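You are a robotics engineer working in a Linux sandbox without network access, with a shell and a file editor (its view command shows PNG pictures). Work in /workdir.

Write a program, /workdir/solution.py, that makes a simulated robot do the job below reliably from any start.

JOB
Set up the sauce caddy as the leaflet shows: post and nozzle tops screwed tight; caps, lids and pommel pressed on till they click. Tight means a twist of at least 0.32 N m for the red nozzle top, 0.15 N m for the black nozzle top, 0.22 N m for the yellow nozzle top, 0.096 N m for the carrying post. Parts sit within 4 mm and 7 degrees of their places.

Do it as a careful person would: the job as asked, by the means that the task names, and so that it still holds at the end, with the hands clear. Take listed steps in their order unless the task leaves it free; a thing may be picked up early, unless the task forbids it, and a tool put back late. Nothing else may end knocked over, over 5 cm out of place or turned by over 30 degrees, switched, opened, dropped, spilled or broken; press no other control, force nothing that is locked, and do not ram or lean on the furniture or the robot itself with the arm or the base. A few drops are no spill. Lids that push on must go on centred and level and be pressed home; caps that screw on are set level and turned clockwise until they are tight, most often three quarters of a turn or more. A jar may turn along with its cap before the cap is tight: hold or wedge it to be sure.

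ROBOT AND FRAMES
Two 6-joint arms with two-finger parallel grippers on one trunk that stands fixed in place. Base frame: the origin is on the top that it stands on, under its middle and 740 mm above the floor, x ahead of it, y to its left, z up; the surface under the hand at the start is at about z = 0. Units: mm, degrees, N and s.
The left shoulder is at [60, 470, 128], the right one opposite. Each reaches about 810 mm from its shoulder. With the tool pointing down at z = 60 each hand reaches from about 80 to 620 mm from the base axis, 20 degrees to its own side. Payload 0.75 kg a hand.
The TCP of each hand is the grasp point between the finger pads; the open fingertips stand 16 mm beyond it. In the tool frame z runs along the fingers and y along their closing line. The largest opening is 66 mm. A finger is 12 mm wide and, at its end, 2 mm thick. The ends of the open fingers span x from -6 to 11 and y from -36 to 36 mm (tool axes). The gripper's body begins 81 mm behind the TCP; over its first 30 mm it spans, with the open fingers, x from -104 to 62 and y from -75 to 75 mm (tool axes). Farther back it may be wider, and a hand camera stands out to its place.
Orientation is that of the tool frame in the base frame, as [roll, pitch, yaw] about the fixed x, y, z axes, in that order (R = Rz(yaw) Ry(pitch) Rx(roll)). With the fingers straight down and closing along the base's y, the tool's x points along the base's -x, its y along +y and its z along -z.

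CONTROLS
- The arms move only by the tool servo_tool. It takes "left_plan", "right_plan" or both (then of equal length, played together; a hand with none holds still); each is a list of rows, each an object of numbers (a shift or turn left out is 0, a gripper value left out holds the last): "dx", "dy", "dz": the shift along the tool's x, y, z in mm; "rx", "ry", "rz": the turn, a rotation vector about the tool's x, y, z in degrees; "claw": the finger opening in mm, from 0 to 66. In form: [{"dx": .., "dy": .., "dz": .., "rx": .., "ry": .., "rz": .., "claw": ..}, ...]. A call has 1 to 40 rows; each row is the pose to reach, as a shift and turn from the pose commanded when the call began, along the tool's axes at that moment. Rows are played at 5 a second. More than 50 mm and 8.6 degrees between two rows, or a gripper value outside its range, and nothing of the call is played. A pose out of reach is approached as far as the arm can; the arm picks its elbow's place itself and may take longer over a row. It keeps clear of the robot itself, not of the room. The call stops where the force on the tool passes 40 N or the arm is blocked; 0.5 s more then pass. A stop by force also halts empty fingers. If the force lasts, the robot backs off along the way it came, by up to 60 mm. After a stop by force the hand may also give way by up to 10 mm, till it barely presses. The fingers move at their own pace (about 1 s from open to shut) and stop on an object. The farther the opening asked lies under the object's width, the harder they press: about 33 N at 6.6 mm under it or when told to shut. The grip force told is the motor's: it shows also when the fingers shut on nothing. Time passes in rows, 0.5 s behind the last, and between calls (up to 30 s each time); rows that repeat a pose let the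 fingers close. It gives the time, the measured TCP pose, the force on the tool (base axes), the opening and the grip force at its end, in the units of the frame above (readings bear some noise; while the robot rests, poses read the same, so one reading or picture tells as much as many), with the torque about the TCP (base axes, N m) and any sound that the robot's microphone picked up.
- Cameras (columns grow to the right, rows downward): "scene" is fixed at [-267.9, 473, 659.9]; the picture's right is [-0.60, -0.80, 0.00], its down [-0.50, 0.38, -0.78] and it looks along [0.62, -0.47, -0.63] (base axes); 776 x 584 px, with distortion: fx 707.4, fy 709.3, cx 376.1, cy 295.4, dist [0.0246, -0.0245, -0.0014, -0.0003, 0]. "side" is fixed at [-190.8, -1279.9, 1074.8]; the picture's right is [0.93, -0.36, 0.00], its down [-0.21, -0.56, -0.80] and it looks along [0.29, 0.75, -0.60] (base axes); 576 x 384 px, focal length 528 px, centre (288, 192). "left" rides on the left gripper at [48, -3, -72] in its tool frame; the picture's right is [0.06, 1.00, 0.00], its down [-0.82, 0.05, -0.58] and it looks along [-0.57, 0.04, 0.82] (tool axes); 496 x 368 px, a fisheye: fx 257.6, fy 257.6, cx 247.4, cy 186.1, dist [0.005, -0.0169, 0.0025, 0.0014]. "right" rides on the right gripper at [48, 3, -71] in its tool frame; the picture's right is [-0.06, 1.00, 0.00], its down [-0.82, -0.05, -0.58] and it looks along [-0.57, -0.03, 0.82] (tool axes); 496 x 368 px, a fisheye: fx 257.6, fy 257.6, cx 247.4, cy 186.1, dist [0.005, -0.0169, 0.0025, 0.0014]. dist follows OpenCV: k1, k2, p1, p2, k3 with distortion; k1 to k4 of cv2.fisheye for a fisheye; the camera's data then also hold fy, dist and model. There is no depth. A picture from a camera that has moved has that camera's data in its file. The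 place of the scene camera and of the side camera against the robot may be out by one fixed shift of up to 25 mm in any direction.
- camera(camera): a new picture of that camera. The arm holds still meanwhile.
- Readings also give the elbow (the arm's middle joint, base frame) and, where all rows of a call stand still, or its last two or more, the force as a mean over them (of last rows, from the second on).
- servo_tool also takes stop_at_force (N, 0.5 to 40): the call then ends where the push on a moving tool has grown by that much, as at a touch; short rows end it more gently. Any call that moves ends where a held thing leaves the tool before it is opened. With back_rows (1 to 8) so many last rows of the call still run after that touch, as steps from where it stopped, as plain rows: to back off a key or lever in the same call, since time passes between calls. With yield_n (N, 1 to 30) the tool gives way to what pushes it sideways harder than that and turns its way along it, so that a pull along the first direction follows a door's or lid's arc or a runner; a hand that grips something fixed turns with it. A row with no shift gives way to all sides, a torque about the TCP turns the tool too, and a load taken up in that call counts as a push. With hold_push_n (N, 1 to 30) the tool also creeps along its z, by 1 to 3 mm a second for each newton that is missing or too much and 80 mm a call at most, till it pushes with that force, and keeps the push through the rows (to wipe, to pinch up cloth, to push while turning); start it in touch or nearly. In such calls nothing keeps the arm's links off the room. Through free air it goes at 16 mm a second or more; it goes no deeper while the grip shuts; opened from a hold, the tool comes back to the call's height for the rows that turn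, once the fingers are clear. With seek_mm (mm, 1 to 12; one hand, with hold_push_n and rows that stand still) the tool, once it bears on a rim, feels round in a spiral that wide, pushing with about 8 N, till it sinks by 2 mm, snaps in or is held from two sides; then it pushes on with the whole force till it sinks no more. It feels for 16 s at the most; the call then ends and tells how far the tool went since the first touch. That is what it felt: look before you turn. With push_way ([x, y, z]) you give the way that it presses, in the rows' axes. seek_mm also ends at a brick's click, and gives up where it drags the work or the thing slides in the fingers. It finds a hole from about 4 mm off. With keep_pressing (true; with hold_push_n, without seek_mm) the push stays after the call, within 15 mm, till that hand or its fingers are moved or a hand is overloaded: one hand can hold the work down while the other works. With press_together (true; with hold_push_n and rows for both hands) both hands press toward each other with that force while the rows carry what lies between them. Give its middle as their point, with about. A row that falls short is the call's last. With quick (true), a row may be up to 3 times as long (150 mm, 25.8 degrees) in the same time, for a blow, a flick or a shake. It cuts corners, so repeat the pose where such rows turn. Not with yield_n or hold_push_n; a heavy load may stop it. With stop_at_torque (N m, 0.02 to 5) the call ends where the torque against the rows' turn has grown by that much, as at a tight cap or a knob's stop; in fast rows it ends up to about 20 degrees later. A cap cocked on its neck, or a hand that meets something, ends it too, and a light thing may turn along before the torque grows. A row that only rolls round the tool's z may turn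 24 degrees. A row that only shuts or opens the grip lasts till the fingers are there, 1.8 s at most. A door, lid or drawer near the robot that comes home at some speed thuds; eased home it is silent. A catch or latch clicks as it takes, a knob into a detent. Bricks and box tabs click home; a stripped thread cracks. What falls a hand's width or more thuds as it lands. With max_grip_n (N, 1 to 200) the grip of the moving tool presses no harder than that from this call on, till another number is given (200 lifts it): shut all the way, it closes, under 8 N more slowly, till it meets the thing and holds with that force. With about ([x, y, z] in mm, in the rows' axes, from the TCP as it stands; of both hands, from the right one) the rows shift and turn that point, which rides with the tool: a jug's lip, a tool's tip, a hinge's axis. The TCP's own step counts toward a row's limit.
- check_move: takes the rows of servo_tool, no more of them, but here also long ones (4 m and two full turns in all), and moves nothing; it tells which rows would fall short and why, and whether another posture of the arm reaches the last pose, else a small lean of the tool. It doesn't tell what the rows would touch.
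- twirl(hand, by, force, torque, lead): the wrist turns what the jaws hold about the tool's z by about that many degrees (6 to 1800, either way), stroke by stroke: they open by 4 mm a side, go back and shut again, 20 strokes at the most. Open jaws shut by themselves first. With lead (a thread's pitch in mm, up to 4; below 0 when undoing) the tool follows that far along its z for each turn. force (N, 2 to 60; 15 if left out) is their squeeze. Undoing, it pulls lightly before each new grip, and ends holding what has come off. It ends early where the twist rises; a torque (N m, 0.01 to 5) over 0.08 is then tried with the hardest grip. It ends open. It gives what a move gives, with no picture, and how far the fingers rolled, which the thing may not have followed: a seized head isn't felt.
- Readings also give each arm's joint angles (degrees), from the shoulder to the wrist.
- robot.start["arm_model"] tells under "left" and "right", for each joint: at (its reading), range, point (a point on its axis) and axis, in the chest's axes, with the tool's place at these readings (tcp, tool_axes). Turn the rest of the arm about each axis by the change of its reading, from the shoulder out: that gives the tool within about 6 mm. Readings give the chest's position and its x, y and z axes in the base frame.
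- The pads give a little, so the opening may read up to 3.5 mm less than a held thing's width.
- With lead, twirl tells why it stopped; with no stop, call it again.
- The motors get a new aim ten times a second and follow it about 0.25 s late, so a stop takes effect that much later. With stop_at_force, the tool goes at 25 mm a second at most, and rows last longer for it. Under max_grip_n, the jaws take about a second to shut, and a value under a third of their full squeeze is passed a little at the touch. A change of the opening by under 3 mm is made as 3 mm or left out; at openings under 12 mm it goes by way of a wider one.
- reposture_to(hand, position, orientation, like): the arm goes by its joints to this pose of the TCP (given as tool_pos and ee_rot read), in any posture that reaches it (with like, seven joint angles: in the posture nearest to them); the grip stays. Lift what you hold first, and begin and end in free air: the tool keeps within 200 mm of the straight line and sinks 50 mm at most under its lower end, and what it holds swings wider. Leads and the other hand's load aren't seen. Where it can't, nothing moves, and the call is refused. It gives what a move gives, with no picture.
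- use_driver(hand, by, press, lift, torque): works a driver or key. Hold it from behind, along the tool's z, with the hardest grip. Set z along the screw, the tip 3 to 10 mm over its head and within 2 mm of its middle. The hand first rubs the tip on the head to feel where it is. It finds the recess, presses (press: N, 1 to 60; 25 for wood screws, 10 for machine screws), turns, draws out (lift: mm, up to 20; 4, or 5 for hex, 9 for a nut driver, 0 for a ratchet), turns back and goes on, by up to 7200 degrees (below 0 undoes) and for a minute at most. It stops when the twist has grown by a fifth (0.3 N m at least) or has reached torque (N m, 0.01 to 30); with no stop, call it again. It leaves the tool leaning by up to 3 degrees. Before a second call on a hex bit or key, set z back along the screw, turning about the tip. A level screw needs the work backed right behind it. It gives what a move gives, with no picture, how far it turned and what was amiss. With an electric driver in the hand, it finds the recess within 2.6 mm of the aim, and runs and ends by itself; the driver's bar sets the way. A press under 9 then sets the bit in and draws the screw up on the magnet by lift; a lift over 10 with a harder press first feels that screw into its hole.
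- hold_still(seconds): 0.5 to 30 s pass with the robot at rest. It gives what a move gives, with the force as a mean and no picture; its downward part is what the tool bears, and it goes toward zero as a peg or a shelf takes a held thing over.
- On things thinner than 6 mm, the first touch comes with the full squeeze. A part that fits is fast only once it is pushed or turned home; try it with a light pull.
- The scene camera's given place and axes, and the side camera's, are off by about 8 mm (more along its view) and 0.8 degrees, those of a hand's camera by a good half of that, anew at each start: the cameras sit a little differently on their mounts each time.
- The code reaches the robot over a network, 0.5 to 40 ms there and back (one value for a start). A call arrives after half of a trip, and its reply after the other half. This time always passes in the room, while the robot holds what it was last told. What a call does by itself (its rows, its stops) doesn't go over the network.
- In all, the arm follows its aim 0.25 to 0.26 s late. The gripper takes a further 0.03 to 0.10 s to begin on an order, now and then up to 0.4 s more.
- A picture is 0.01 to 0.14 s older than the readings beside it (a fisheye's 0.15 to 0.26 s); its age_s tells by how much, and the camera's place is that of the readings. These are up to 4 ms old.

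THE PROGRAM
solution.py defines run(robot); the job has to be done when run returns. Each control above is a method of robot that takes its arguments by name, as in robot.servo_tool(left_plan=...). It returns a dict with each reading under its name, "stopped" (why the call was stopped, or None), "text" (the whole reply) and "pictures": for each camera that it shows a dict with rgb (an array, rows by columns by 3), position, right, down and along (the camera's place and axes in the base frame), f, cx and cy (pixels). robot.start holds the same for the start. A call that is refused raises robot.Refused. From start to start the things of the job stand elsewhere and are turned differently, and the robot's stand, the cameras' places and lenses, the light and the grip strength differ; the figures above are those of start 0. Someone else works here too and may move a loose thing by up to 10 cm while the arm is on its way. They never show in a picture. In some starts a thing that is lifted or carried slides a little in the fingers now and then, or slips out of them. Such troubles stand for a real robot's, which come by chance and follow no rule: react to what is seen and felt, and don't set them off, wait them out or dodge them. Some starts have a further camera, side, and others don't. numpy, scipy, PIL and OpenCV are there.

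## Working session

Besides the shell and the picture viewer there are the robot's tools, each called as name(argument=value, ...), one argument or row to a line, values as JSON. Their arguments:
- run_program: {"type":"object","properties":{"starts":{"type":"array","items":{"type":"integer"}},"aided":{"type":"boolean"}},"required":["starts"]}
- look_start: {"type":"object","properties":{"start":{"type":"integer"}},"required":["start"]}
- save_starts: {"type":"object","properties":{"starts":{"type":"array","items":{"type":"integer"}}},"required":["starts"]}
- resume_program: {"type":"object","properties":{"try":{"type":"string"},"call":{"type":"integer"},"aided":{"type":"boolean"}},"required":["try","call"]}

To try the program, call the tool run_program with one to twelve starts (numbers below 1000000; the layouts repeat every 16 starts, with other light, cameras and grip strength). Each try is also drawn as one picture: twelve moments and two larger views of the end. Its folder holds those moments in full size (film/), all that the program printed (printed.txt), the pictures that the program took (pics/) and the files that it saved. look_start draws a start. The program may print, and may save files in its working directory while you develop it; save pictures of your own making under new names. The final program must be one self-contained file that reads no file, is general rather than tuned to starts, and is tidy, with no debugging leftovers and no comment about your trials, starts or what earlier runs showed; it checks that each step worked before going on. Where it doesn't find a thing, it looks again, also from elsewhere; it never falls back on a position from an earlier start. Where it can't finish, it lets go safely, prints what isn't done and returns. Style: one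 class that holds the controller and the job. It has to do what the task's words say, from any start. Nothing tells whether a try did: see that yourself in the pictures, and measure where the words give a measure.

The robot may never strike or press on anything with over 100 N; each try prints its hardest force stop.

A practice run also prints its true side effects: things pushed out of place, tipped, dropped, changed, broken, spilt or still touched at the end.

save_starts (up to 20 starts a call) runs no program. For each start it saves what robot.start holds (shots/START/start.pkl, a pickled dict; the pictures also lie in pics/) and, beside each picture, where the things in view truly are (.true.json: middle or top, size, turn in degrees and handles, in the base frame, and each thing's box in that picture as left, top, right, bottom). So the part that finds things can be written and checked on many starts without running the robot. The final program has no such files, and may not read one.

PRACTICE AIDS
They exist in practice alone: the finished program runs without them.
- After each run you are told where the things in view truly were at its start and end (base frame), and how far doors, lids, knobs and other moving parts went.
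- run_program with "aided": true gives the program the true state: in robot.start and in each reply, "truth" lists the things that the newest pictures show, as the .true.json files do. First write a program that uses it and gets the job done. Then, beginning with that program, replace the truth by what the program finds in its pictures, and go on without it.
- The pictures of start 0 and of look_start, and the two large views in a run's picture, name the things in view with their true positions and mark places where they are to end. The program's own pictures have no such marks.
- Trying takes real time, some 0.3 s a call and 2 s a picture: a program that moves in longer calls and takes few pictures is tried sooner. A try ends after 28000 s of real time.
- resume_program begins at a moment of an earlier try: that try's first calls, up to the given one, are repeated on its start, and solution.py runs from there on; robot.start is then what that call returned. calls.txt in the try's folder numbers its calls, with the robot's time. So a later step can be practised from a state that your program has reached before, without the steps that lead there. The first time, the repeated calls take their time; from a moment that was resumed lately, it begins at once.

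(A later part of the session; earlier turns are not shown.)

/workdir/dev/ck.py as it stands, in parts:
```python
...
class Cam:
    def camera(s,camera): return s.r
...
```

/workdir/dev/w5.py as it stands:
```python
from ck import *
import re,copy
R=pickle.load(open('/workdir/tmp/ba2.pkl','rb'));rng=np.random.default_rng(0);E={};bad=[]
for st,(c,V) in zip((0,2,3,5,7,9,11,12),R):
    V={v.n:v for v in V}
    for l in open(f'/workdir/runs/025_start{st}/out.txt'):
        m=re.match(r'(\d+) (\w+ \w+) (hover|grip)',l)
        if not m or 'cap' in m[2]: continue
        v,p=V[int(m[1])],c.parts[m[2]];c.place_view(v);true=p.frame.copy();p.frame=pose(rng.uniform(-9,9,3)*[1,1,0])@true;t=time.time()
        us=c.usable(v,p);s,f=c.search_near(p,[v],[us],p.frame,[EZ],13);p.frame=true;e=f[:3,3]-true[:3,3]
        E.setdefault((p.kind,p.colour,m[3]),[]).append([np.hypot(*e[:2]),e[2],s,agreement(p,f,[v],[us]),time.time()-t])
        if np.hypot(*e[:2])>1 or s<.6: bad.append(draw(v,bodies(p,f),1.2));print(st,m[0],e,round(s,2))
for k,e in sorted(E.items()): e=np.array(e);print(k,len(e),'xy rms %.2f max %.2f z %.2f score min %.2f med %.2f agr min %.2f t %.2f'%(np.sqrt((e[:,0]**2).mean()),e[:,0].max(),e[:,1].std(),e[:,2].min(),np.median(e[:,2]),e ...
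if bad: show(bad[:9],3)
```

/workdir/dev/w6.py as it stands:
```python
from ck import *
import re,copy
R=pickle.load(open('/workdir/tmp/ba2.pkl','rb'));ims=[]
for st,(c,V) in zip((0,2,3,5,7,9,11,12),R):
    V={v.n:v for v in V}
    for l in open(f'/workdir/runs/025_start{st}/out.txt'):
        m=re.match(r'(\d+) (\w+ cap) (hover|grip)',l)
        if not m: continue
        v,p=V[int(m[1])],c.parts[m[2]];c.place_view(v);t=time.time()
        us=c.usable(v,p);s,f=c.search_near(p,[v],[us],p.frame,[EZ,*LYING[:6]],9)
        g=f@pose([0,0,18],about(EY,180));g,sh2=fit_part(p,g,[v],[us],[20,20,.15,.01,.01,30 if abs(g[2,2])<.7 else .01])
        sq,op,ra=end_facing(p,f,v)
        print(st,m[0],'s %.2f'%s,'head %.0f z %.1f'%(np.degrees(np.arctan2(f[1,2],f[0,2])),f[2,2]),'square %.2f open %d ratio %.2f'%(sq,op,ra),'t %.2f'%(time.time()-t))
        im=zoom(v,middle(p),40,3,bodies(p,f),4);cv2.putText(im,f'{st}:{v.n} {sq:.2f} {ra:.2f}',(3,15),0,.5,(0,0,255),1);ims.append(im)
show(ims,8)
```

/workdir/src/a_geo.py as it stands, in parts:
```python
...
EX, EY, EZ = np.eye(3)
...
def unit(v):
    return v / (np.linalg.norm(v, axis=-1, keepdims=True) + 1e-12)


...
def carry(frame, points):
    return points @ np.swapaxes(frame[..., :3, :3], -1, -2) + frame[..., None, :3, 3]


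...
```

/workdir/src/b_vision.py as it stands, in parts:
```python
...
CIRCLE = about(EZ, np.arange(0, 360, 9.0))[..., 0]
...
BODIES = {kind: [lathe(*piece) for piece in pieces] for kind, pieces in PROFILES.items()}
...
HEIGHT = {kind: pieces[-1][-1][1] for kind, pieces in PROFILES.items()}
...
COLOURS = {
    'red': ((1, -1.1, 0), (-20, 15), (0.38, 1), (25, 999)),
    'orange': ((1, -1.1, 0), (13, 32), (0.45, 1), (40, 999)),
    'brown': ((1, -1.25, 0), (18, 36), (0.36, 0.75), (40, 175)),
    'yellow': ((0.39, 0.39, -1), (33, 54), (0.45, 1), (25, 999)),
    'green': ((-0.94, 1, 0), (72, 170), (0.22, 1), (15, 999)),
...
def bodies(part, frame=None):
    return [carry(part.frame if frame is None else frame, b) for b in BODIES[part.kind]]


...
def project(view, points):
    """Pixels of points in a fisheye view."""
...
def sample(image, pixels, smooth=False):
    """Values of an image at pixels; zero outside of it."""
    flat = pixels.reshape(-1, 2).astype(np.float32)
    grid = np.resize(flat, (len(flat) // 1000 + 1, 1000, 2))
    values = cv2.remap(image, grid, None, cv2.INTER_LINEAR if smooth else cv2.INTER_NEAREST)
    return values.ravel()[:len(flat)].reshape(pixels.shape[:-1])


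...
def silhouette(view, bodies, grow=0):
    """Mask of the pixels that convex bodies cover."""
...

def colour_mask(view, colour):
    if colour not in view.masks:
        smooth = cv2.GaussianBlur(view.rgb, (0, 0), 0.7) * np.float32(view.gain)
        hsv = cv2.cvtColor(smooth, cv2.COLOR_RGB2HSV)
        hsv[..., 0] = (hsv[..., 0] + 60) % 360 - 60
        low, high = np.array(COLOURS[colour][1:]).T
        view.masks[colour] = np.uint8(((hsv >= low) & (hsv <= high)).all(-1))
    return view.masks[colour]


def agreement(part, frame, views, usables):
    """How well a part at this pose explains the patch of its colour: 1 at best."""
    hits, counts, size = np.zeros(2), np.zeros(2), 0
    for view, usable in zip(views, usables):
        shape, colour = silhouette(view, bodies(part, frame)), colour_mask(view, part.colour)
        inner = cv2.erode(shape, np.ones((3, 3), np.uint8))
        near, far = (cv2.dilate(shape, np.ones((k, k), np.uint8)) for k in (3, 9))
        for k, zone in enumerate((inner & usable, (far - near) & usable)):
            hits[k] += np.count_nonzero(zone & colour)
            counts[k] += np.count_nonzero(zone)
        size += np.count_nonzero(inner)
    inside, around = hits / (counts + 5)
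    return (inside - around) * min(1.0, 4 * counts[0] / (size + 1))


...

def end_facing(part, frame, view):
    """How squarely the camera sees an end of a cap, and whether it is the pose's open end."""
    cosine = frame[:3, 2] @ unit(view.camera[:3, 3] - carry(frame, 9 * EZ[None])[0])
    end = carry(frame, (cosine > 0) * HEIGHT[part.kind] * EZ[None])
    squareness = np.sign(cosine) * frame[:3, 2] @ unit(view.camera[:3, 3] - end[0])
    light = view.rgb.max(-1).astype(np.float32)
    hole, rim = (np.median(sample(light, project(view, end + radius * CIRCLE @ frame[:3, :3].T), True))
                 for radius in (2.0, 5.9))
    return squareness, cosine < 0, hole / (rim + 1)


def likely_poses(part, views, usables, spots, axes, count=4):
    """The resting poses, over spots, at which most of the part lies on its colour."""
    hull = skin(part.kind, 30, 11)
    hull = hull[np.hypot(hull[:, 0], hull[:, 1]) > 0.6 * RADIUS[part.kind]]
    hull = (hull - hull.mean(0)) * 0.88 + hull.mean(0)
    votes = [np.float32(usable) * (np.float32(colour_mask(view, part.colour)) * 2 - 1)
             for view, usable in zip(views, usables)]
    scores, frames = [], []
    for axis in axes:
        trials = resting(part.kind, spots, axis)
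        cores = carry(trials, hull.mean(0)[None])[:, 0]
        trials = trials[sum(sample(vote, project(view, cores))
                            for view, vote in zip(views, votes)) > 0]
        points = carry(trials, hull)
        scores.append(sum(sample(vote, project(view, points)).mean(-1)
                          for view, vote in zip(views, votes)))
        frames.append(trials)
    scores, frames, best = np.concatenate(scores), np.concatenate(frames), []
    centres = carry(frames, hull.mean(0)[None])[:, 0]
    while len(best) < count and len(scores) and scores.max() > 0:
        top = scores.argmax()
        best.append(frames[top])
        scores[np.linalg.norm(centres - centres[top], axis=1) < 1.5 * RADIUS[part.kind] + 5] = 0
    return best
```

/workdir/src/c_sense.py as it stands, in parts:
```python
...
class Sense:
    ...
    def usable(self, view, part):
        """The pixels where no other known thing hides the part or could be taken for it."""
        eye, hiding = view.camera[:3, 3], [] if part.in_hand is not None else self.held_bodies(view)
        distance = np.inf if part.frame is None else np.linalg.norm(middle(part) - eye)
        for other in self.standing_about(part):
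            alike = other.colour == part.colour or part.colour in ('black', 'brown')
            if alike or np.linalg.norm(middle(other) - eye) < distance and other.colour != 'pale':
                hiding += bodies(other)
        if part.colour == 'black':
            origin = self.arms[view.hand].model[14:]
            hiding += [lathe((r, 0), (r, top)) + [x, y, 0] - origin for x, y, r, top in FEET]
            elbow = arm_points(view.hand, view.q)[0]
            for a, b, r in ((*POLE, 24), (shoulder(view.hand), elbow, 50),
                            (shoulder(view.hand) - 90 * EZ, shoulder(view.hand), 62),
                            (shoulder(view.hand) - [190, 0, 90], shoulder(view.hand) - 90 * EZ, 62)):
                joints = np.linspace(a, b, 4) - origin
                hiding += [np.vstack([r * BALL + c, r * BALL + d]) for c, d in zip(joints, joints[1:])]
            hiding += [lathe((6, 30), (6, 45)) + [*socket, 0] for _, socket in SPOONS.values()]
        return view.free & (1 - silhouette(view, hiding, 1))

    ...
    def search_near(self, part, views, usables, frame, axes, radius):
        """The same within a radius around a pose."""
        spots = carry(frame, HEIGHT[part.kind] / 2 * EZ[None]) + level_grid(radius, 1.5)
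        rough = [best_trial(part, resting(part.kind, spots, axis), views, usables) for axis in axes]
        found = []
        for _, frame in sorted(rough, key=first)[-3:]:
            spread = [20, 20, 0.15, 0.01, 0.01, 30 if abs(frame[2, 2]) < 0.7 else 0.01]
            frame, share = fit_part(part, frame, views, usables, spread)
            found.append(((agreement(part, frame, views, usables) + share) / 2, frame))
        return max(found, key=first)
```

View /workdir/tmp/a.png

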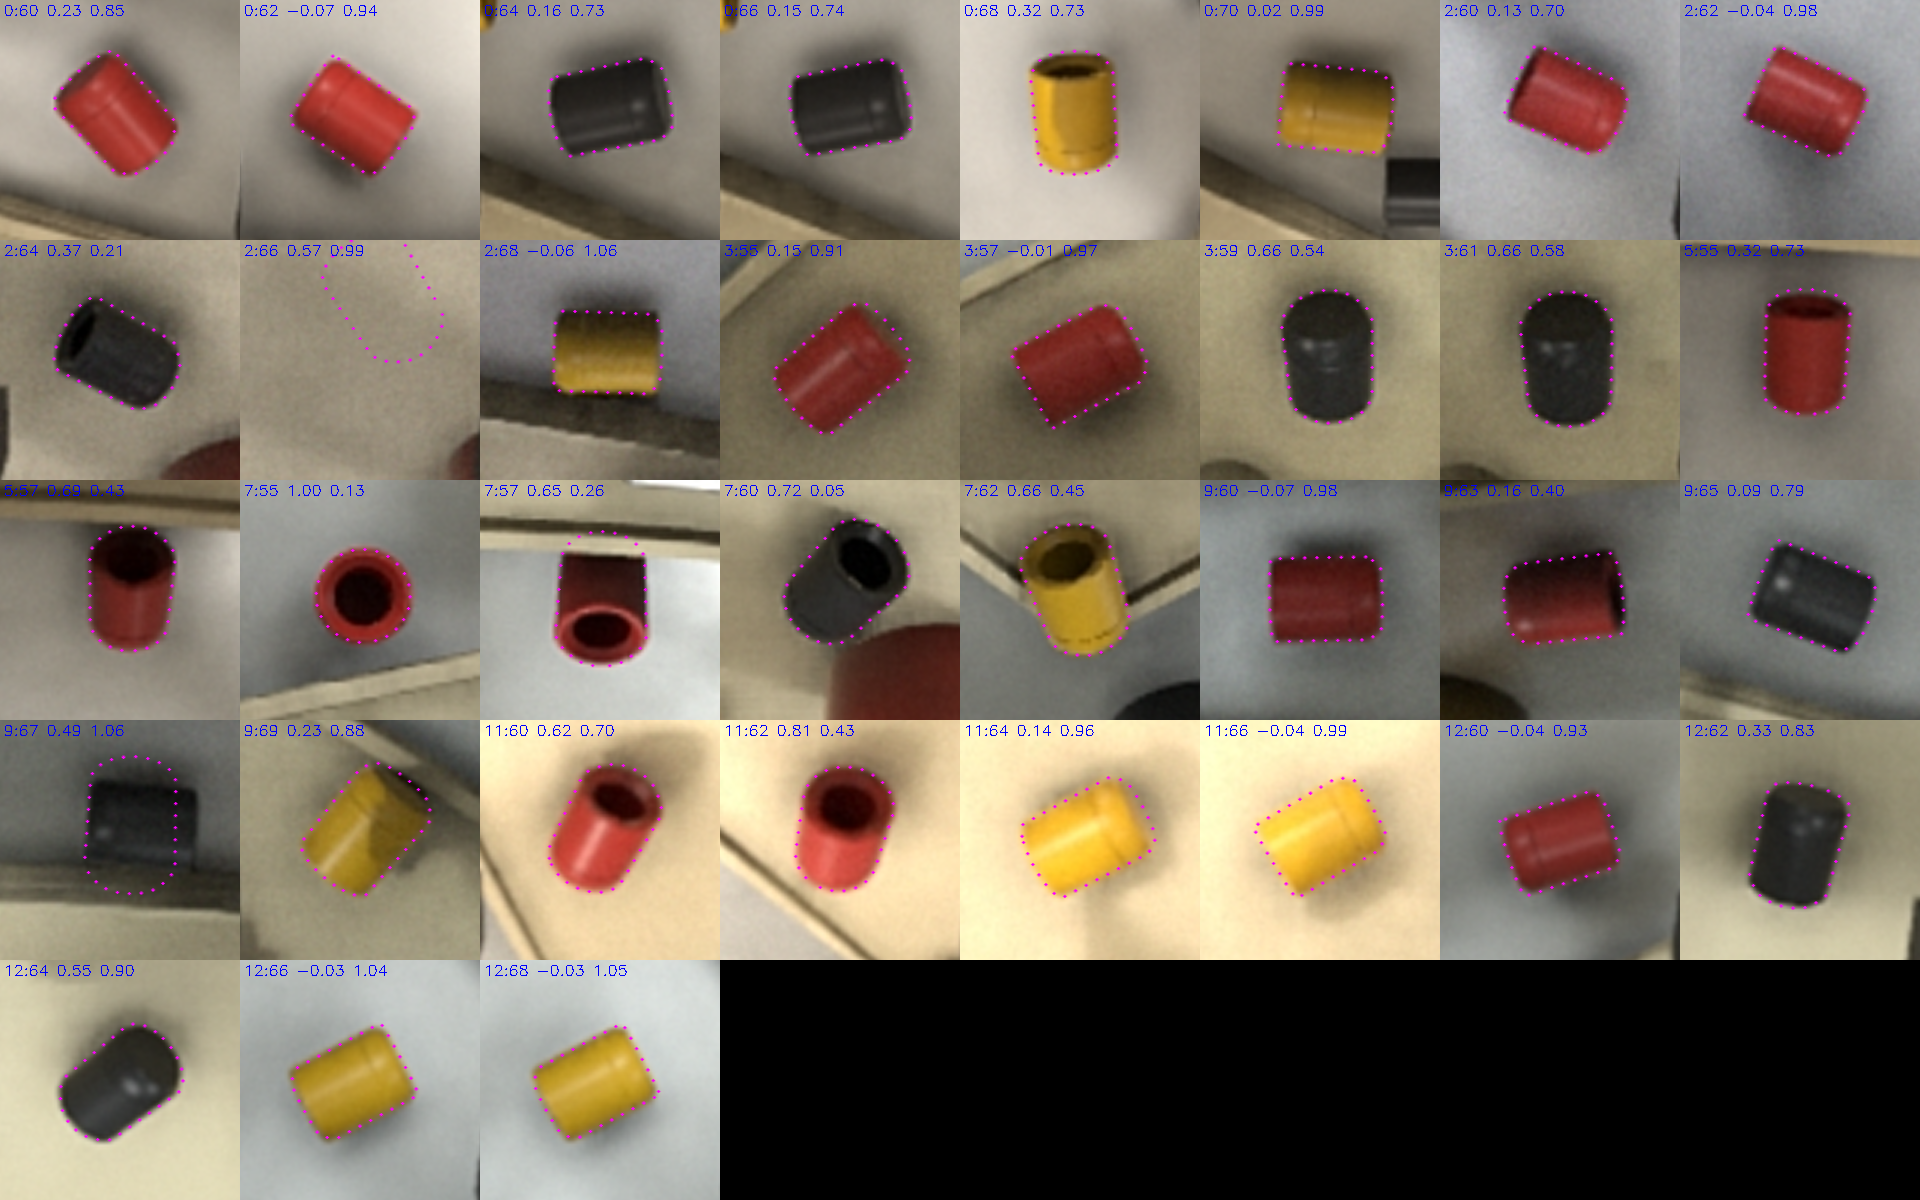

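```bash
cd /workdir; python - <<'E'
s=open('src/b_vision.py').read()
i=s.index("def colour_mask(");j=s.index("def agreement(")
s=s[:i]+'''def colour_mask(view, colour):
    if colour not in view.masks:
        smooth = cv2.GaussianBlur(view.rgb, (0, 0), 0.7) * np.float32(view.gain)
        view.hsv = cv2.cvtColor(smooth, cv2.COLOR_RGB2HSV)
        view.hsv[..., 0] = (view.hsv[..., 0] + 60) % 360 - 60
        low, high = np.array(COLOURS[colour][1:]).T
        view.masks[colour] = np.uint8(((view.hsv >= low) & (view.hsv <= high)).all(-1))
    return view.masks[colour]


def shaded(view, pieces, usable):
    """A copy of the view in which black means dark for the light that falls around these bodies."""
    black, shape = colour_mask(view, 'black'), silhouette(view, pieces)
    light, wide = view.hsv[..., 2], cv2.dilate(shape, np.ones((25, 25), np.uint8))
    inside, around = light[(wide & usable & black) > 0], light[((wide - shape) & usable) > 0]
    if len(inside) > 20 and len(around) > 20:
        black = black & (light < 0.45 * np.percentile(inside, 20) + 0.55 * np.median(around))
    return SimpleNamespace(**{**vars(view), 'masks': {'black': black}})


'''+s[j:]
i=s.index("def end_facing(");j=s.index("def likely_poses")
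s=s[:i]+'''def near_end(frame, view):
    """Of a cap's end that faces the camera: its outward direction, how squarely it is seen, and
    how light its middle is beside the cap's body."""
    eye, centre = view.camera[:3, 3], carry(frame, HEIGHT['cap'] / 2 * EZ[None])[0]
    outward = frame[:3, 2] * np.sign(frame[:3, 2] @ (eye - centre))
    end = centre + HEIGHT['cap'] / 2 * outward
    light = view.rgb.max(-1).astype(np.float32)
    middle_light = np.median(sample(light, project(view, end + 2 * CIRCLE @ frame[:3, :3].T), True))
    body = cv2.erode(silhouette(view, [carry(frame, BODIES['cap'][0])]), np.ones((3, 3), np.uint8))
    return outward, outward @ unit(eye - end), middle_light / (np.percentile(light[body > 0], 60) + 1)


'''+s[j:]
open('src/b_vision.py','w').write(s)
s=open('src/c_sense.py').read()
s=s.replace("""        spots = carry(frame, HEIGHT[part.kind] / 2 * EZ[None]) + level_grid""","""        if part.colour == 'black':
            views = [shaded(view, bodies(part, frame), usable) for view, usable in zip(views, usables)]
        spots = carry(frame, HEIGHT[part.kind] / 2 * EZ[None]) + level_grid""")
open('src/c_sense.py','w').write(s)
s=open('dev/w6.py').read()
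s=s.replace("sq,op,ra=end_facing(p,f,v)","op,sq,ra=near_end(f,v) if s>.3 else (0,0,0);op=0").replace("        print(st","        if sq>.2 or s<.8: print(st")
open('dev/w6.py','w').write(s)
E
cd dev; python w6.py; python w5.py | grep black
```

```text
0 60 red cap hover s 0.89 head 59 z 0.0 square 0.23 open 0 ratio 0.60 t 0.05
0 68 yellow cap hover s 0.89 head 38 z -0.0 square 0.32 open 0 ratio 0.46 t 0.05
2 64 black cap hover s 0.92 head 130 z 0.0 square 0.37 open 0 ratio 0.21 t 0.06
2 66 black cap hover s 0.00 head 90 z 0.0 square 0.00 open 0 ratio 0.00 t 0.05
3 59 black cap hover s 0.94 head 127 z 0.0 square 0.66 open 0 ratio 0.77 t 0.06
3 61 black cap hover s 0.95 head 127 z 0.0 square 0.66 open 0 ratio 0.79 t 0.06
5 55 red cap hover s 0.84 head 1 z 0.0 square 0.32 open 0 ratio 0.55 t 0.05
5 57 red cap hover s 0.85 head 1 z 0.0 square 0.69 open 0 ratio 0.17 t 0.05
7 55 red cap hover s 0.87 head -45 z 1.0 square 1.00 open 0 ratio 0.16 t 0.05
7 57 red cap hover s 0.74 head 84 z 1.0 square 0.65 open 0 ratio 0.46 t 0.05
7 60 black cap hover s 0.91 head 37 z -0.0 square 0.72 open 0 ratio 0.04 t 0.06
7 62 yellow cap hover s 0.93 head 62 z -0.0 square 0.66 open 0 ratio 0.22 t 0.05
9 67 black cap hover s 0.44 head 87 z -0.0 square 0.80 open 0 ratio 0.53 t 0.06
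9 69 yellow cap hover s 0.84 head -5 z -0.0 square 0.23 open 0 ratio 0.39 t 0.05
11 60 red cap hover s 0.92 head 55 z 0.0 square 0.62 open 0 ratio 0.45 t 0.05
11 62 red cap hover s 0.93 head 54 z 0.0 square 0.81 open 0 ratio 0.26 t 0.05
12 62 black cap hover s 0.89 head 5 z 0.0 square 0.33 open 0 ratio 1.20 t 0.06
12 64 black cap hover s 0.92 head 5 z -0.0 square 0.55 open 0 ratio 0.80 t 0.06
2 40 black bottle hover [-1.1 -0.6 -0.3] 0.7
5 45 black nozzle hover [-0.2 -1.1  0.1] 0.96
9 50 black nozzle hover [ 0.3  1.  -0. ] 0.92
9 52 black nozzle grip [-0.8 -2.   0.1] 0.58
11 50 black nozzle hover [-0.8  0.7 -0.2] 0.93
('bottle', 'black', 'grip') 8 xy rms 0.34 max 0.64 z 0.29 score min 0.70 med 0.86 agr min 0.87 t 0.04
('bottle', 'black', 'hover') 8 xy rms 0.78 max 1.27 z 0.18 score min 0.70 med 0.92 agr min 0.84 t 0.04
('nozzle', 'black', 'grip') 7 xy rms 0.89 max 2.15 z 0.09 score min 0.58 med 0.85 agr min 0.54 t 0.04
('nozzle', 'black', 'hover') 7 xy rms 0.76 max 1.09 z 0.10 score min 0.81 med 0.92 agr min 0.67 t 0.04
```

```bash
cd /workdir && ls src dev runs | head -150 && wc -l src/*
```

```text
dev:
__pycache__
ba.pkl
ba.py
ba2.py
ck.py
ctl.py
edge.py
fing.pkl
fr.py
geo.py
harness.py
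p1.py
plot.py
side.pkl
studs.py
t1.py
t2.py
t3.py
t4.py
t5.py
t6.py
t7.py
t8.py
t9.py
u1.py
u2.py
u3.py
u4.py
u5.py
u6.py
v1.py
v2.py
v3.py
v4.py
views009.pkl
w1.py
w2.py
w3.py
w4.py
w5.py
w6.py

runs:
002_start4
003_start4
004_start10
004_start4
005_start4
006_start10
006_start4
007_start10
008_start4
009_start0
009_start1
009_start2
009_start3
009_start4
009_start5
009_start6
009_start7
010_start12
010_start4
011_start4
012_start4
013_start12
013_start4
014_start4
015_start4
016_start4
017_start4
018_start4
019_start4
020_start4
021_start4
022_start4
023_start4
024_start4
025_start0
025_start11
025_start12
025_start2
025_start3
025_start5
025_start7
025_start9

src:
__pycache__
a_geo.py
b_vision.py
c_sense.py
d_move.py
e_job.py
      0 src/__pycache__
    127 src/a_geo.py
    374 src/b_vision.py
    223 src/c_sense.py
    313 src/d_move.py
    245 src/e_job.py
   1282 totalwc: src/__pycache__: Is a directory
```

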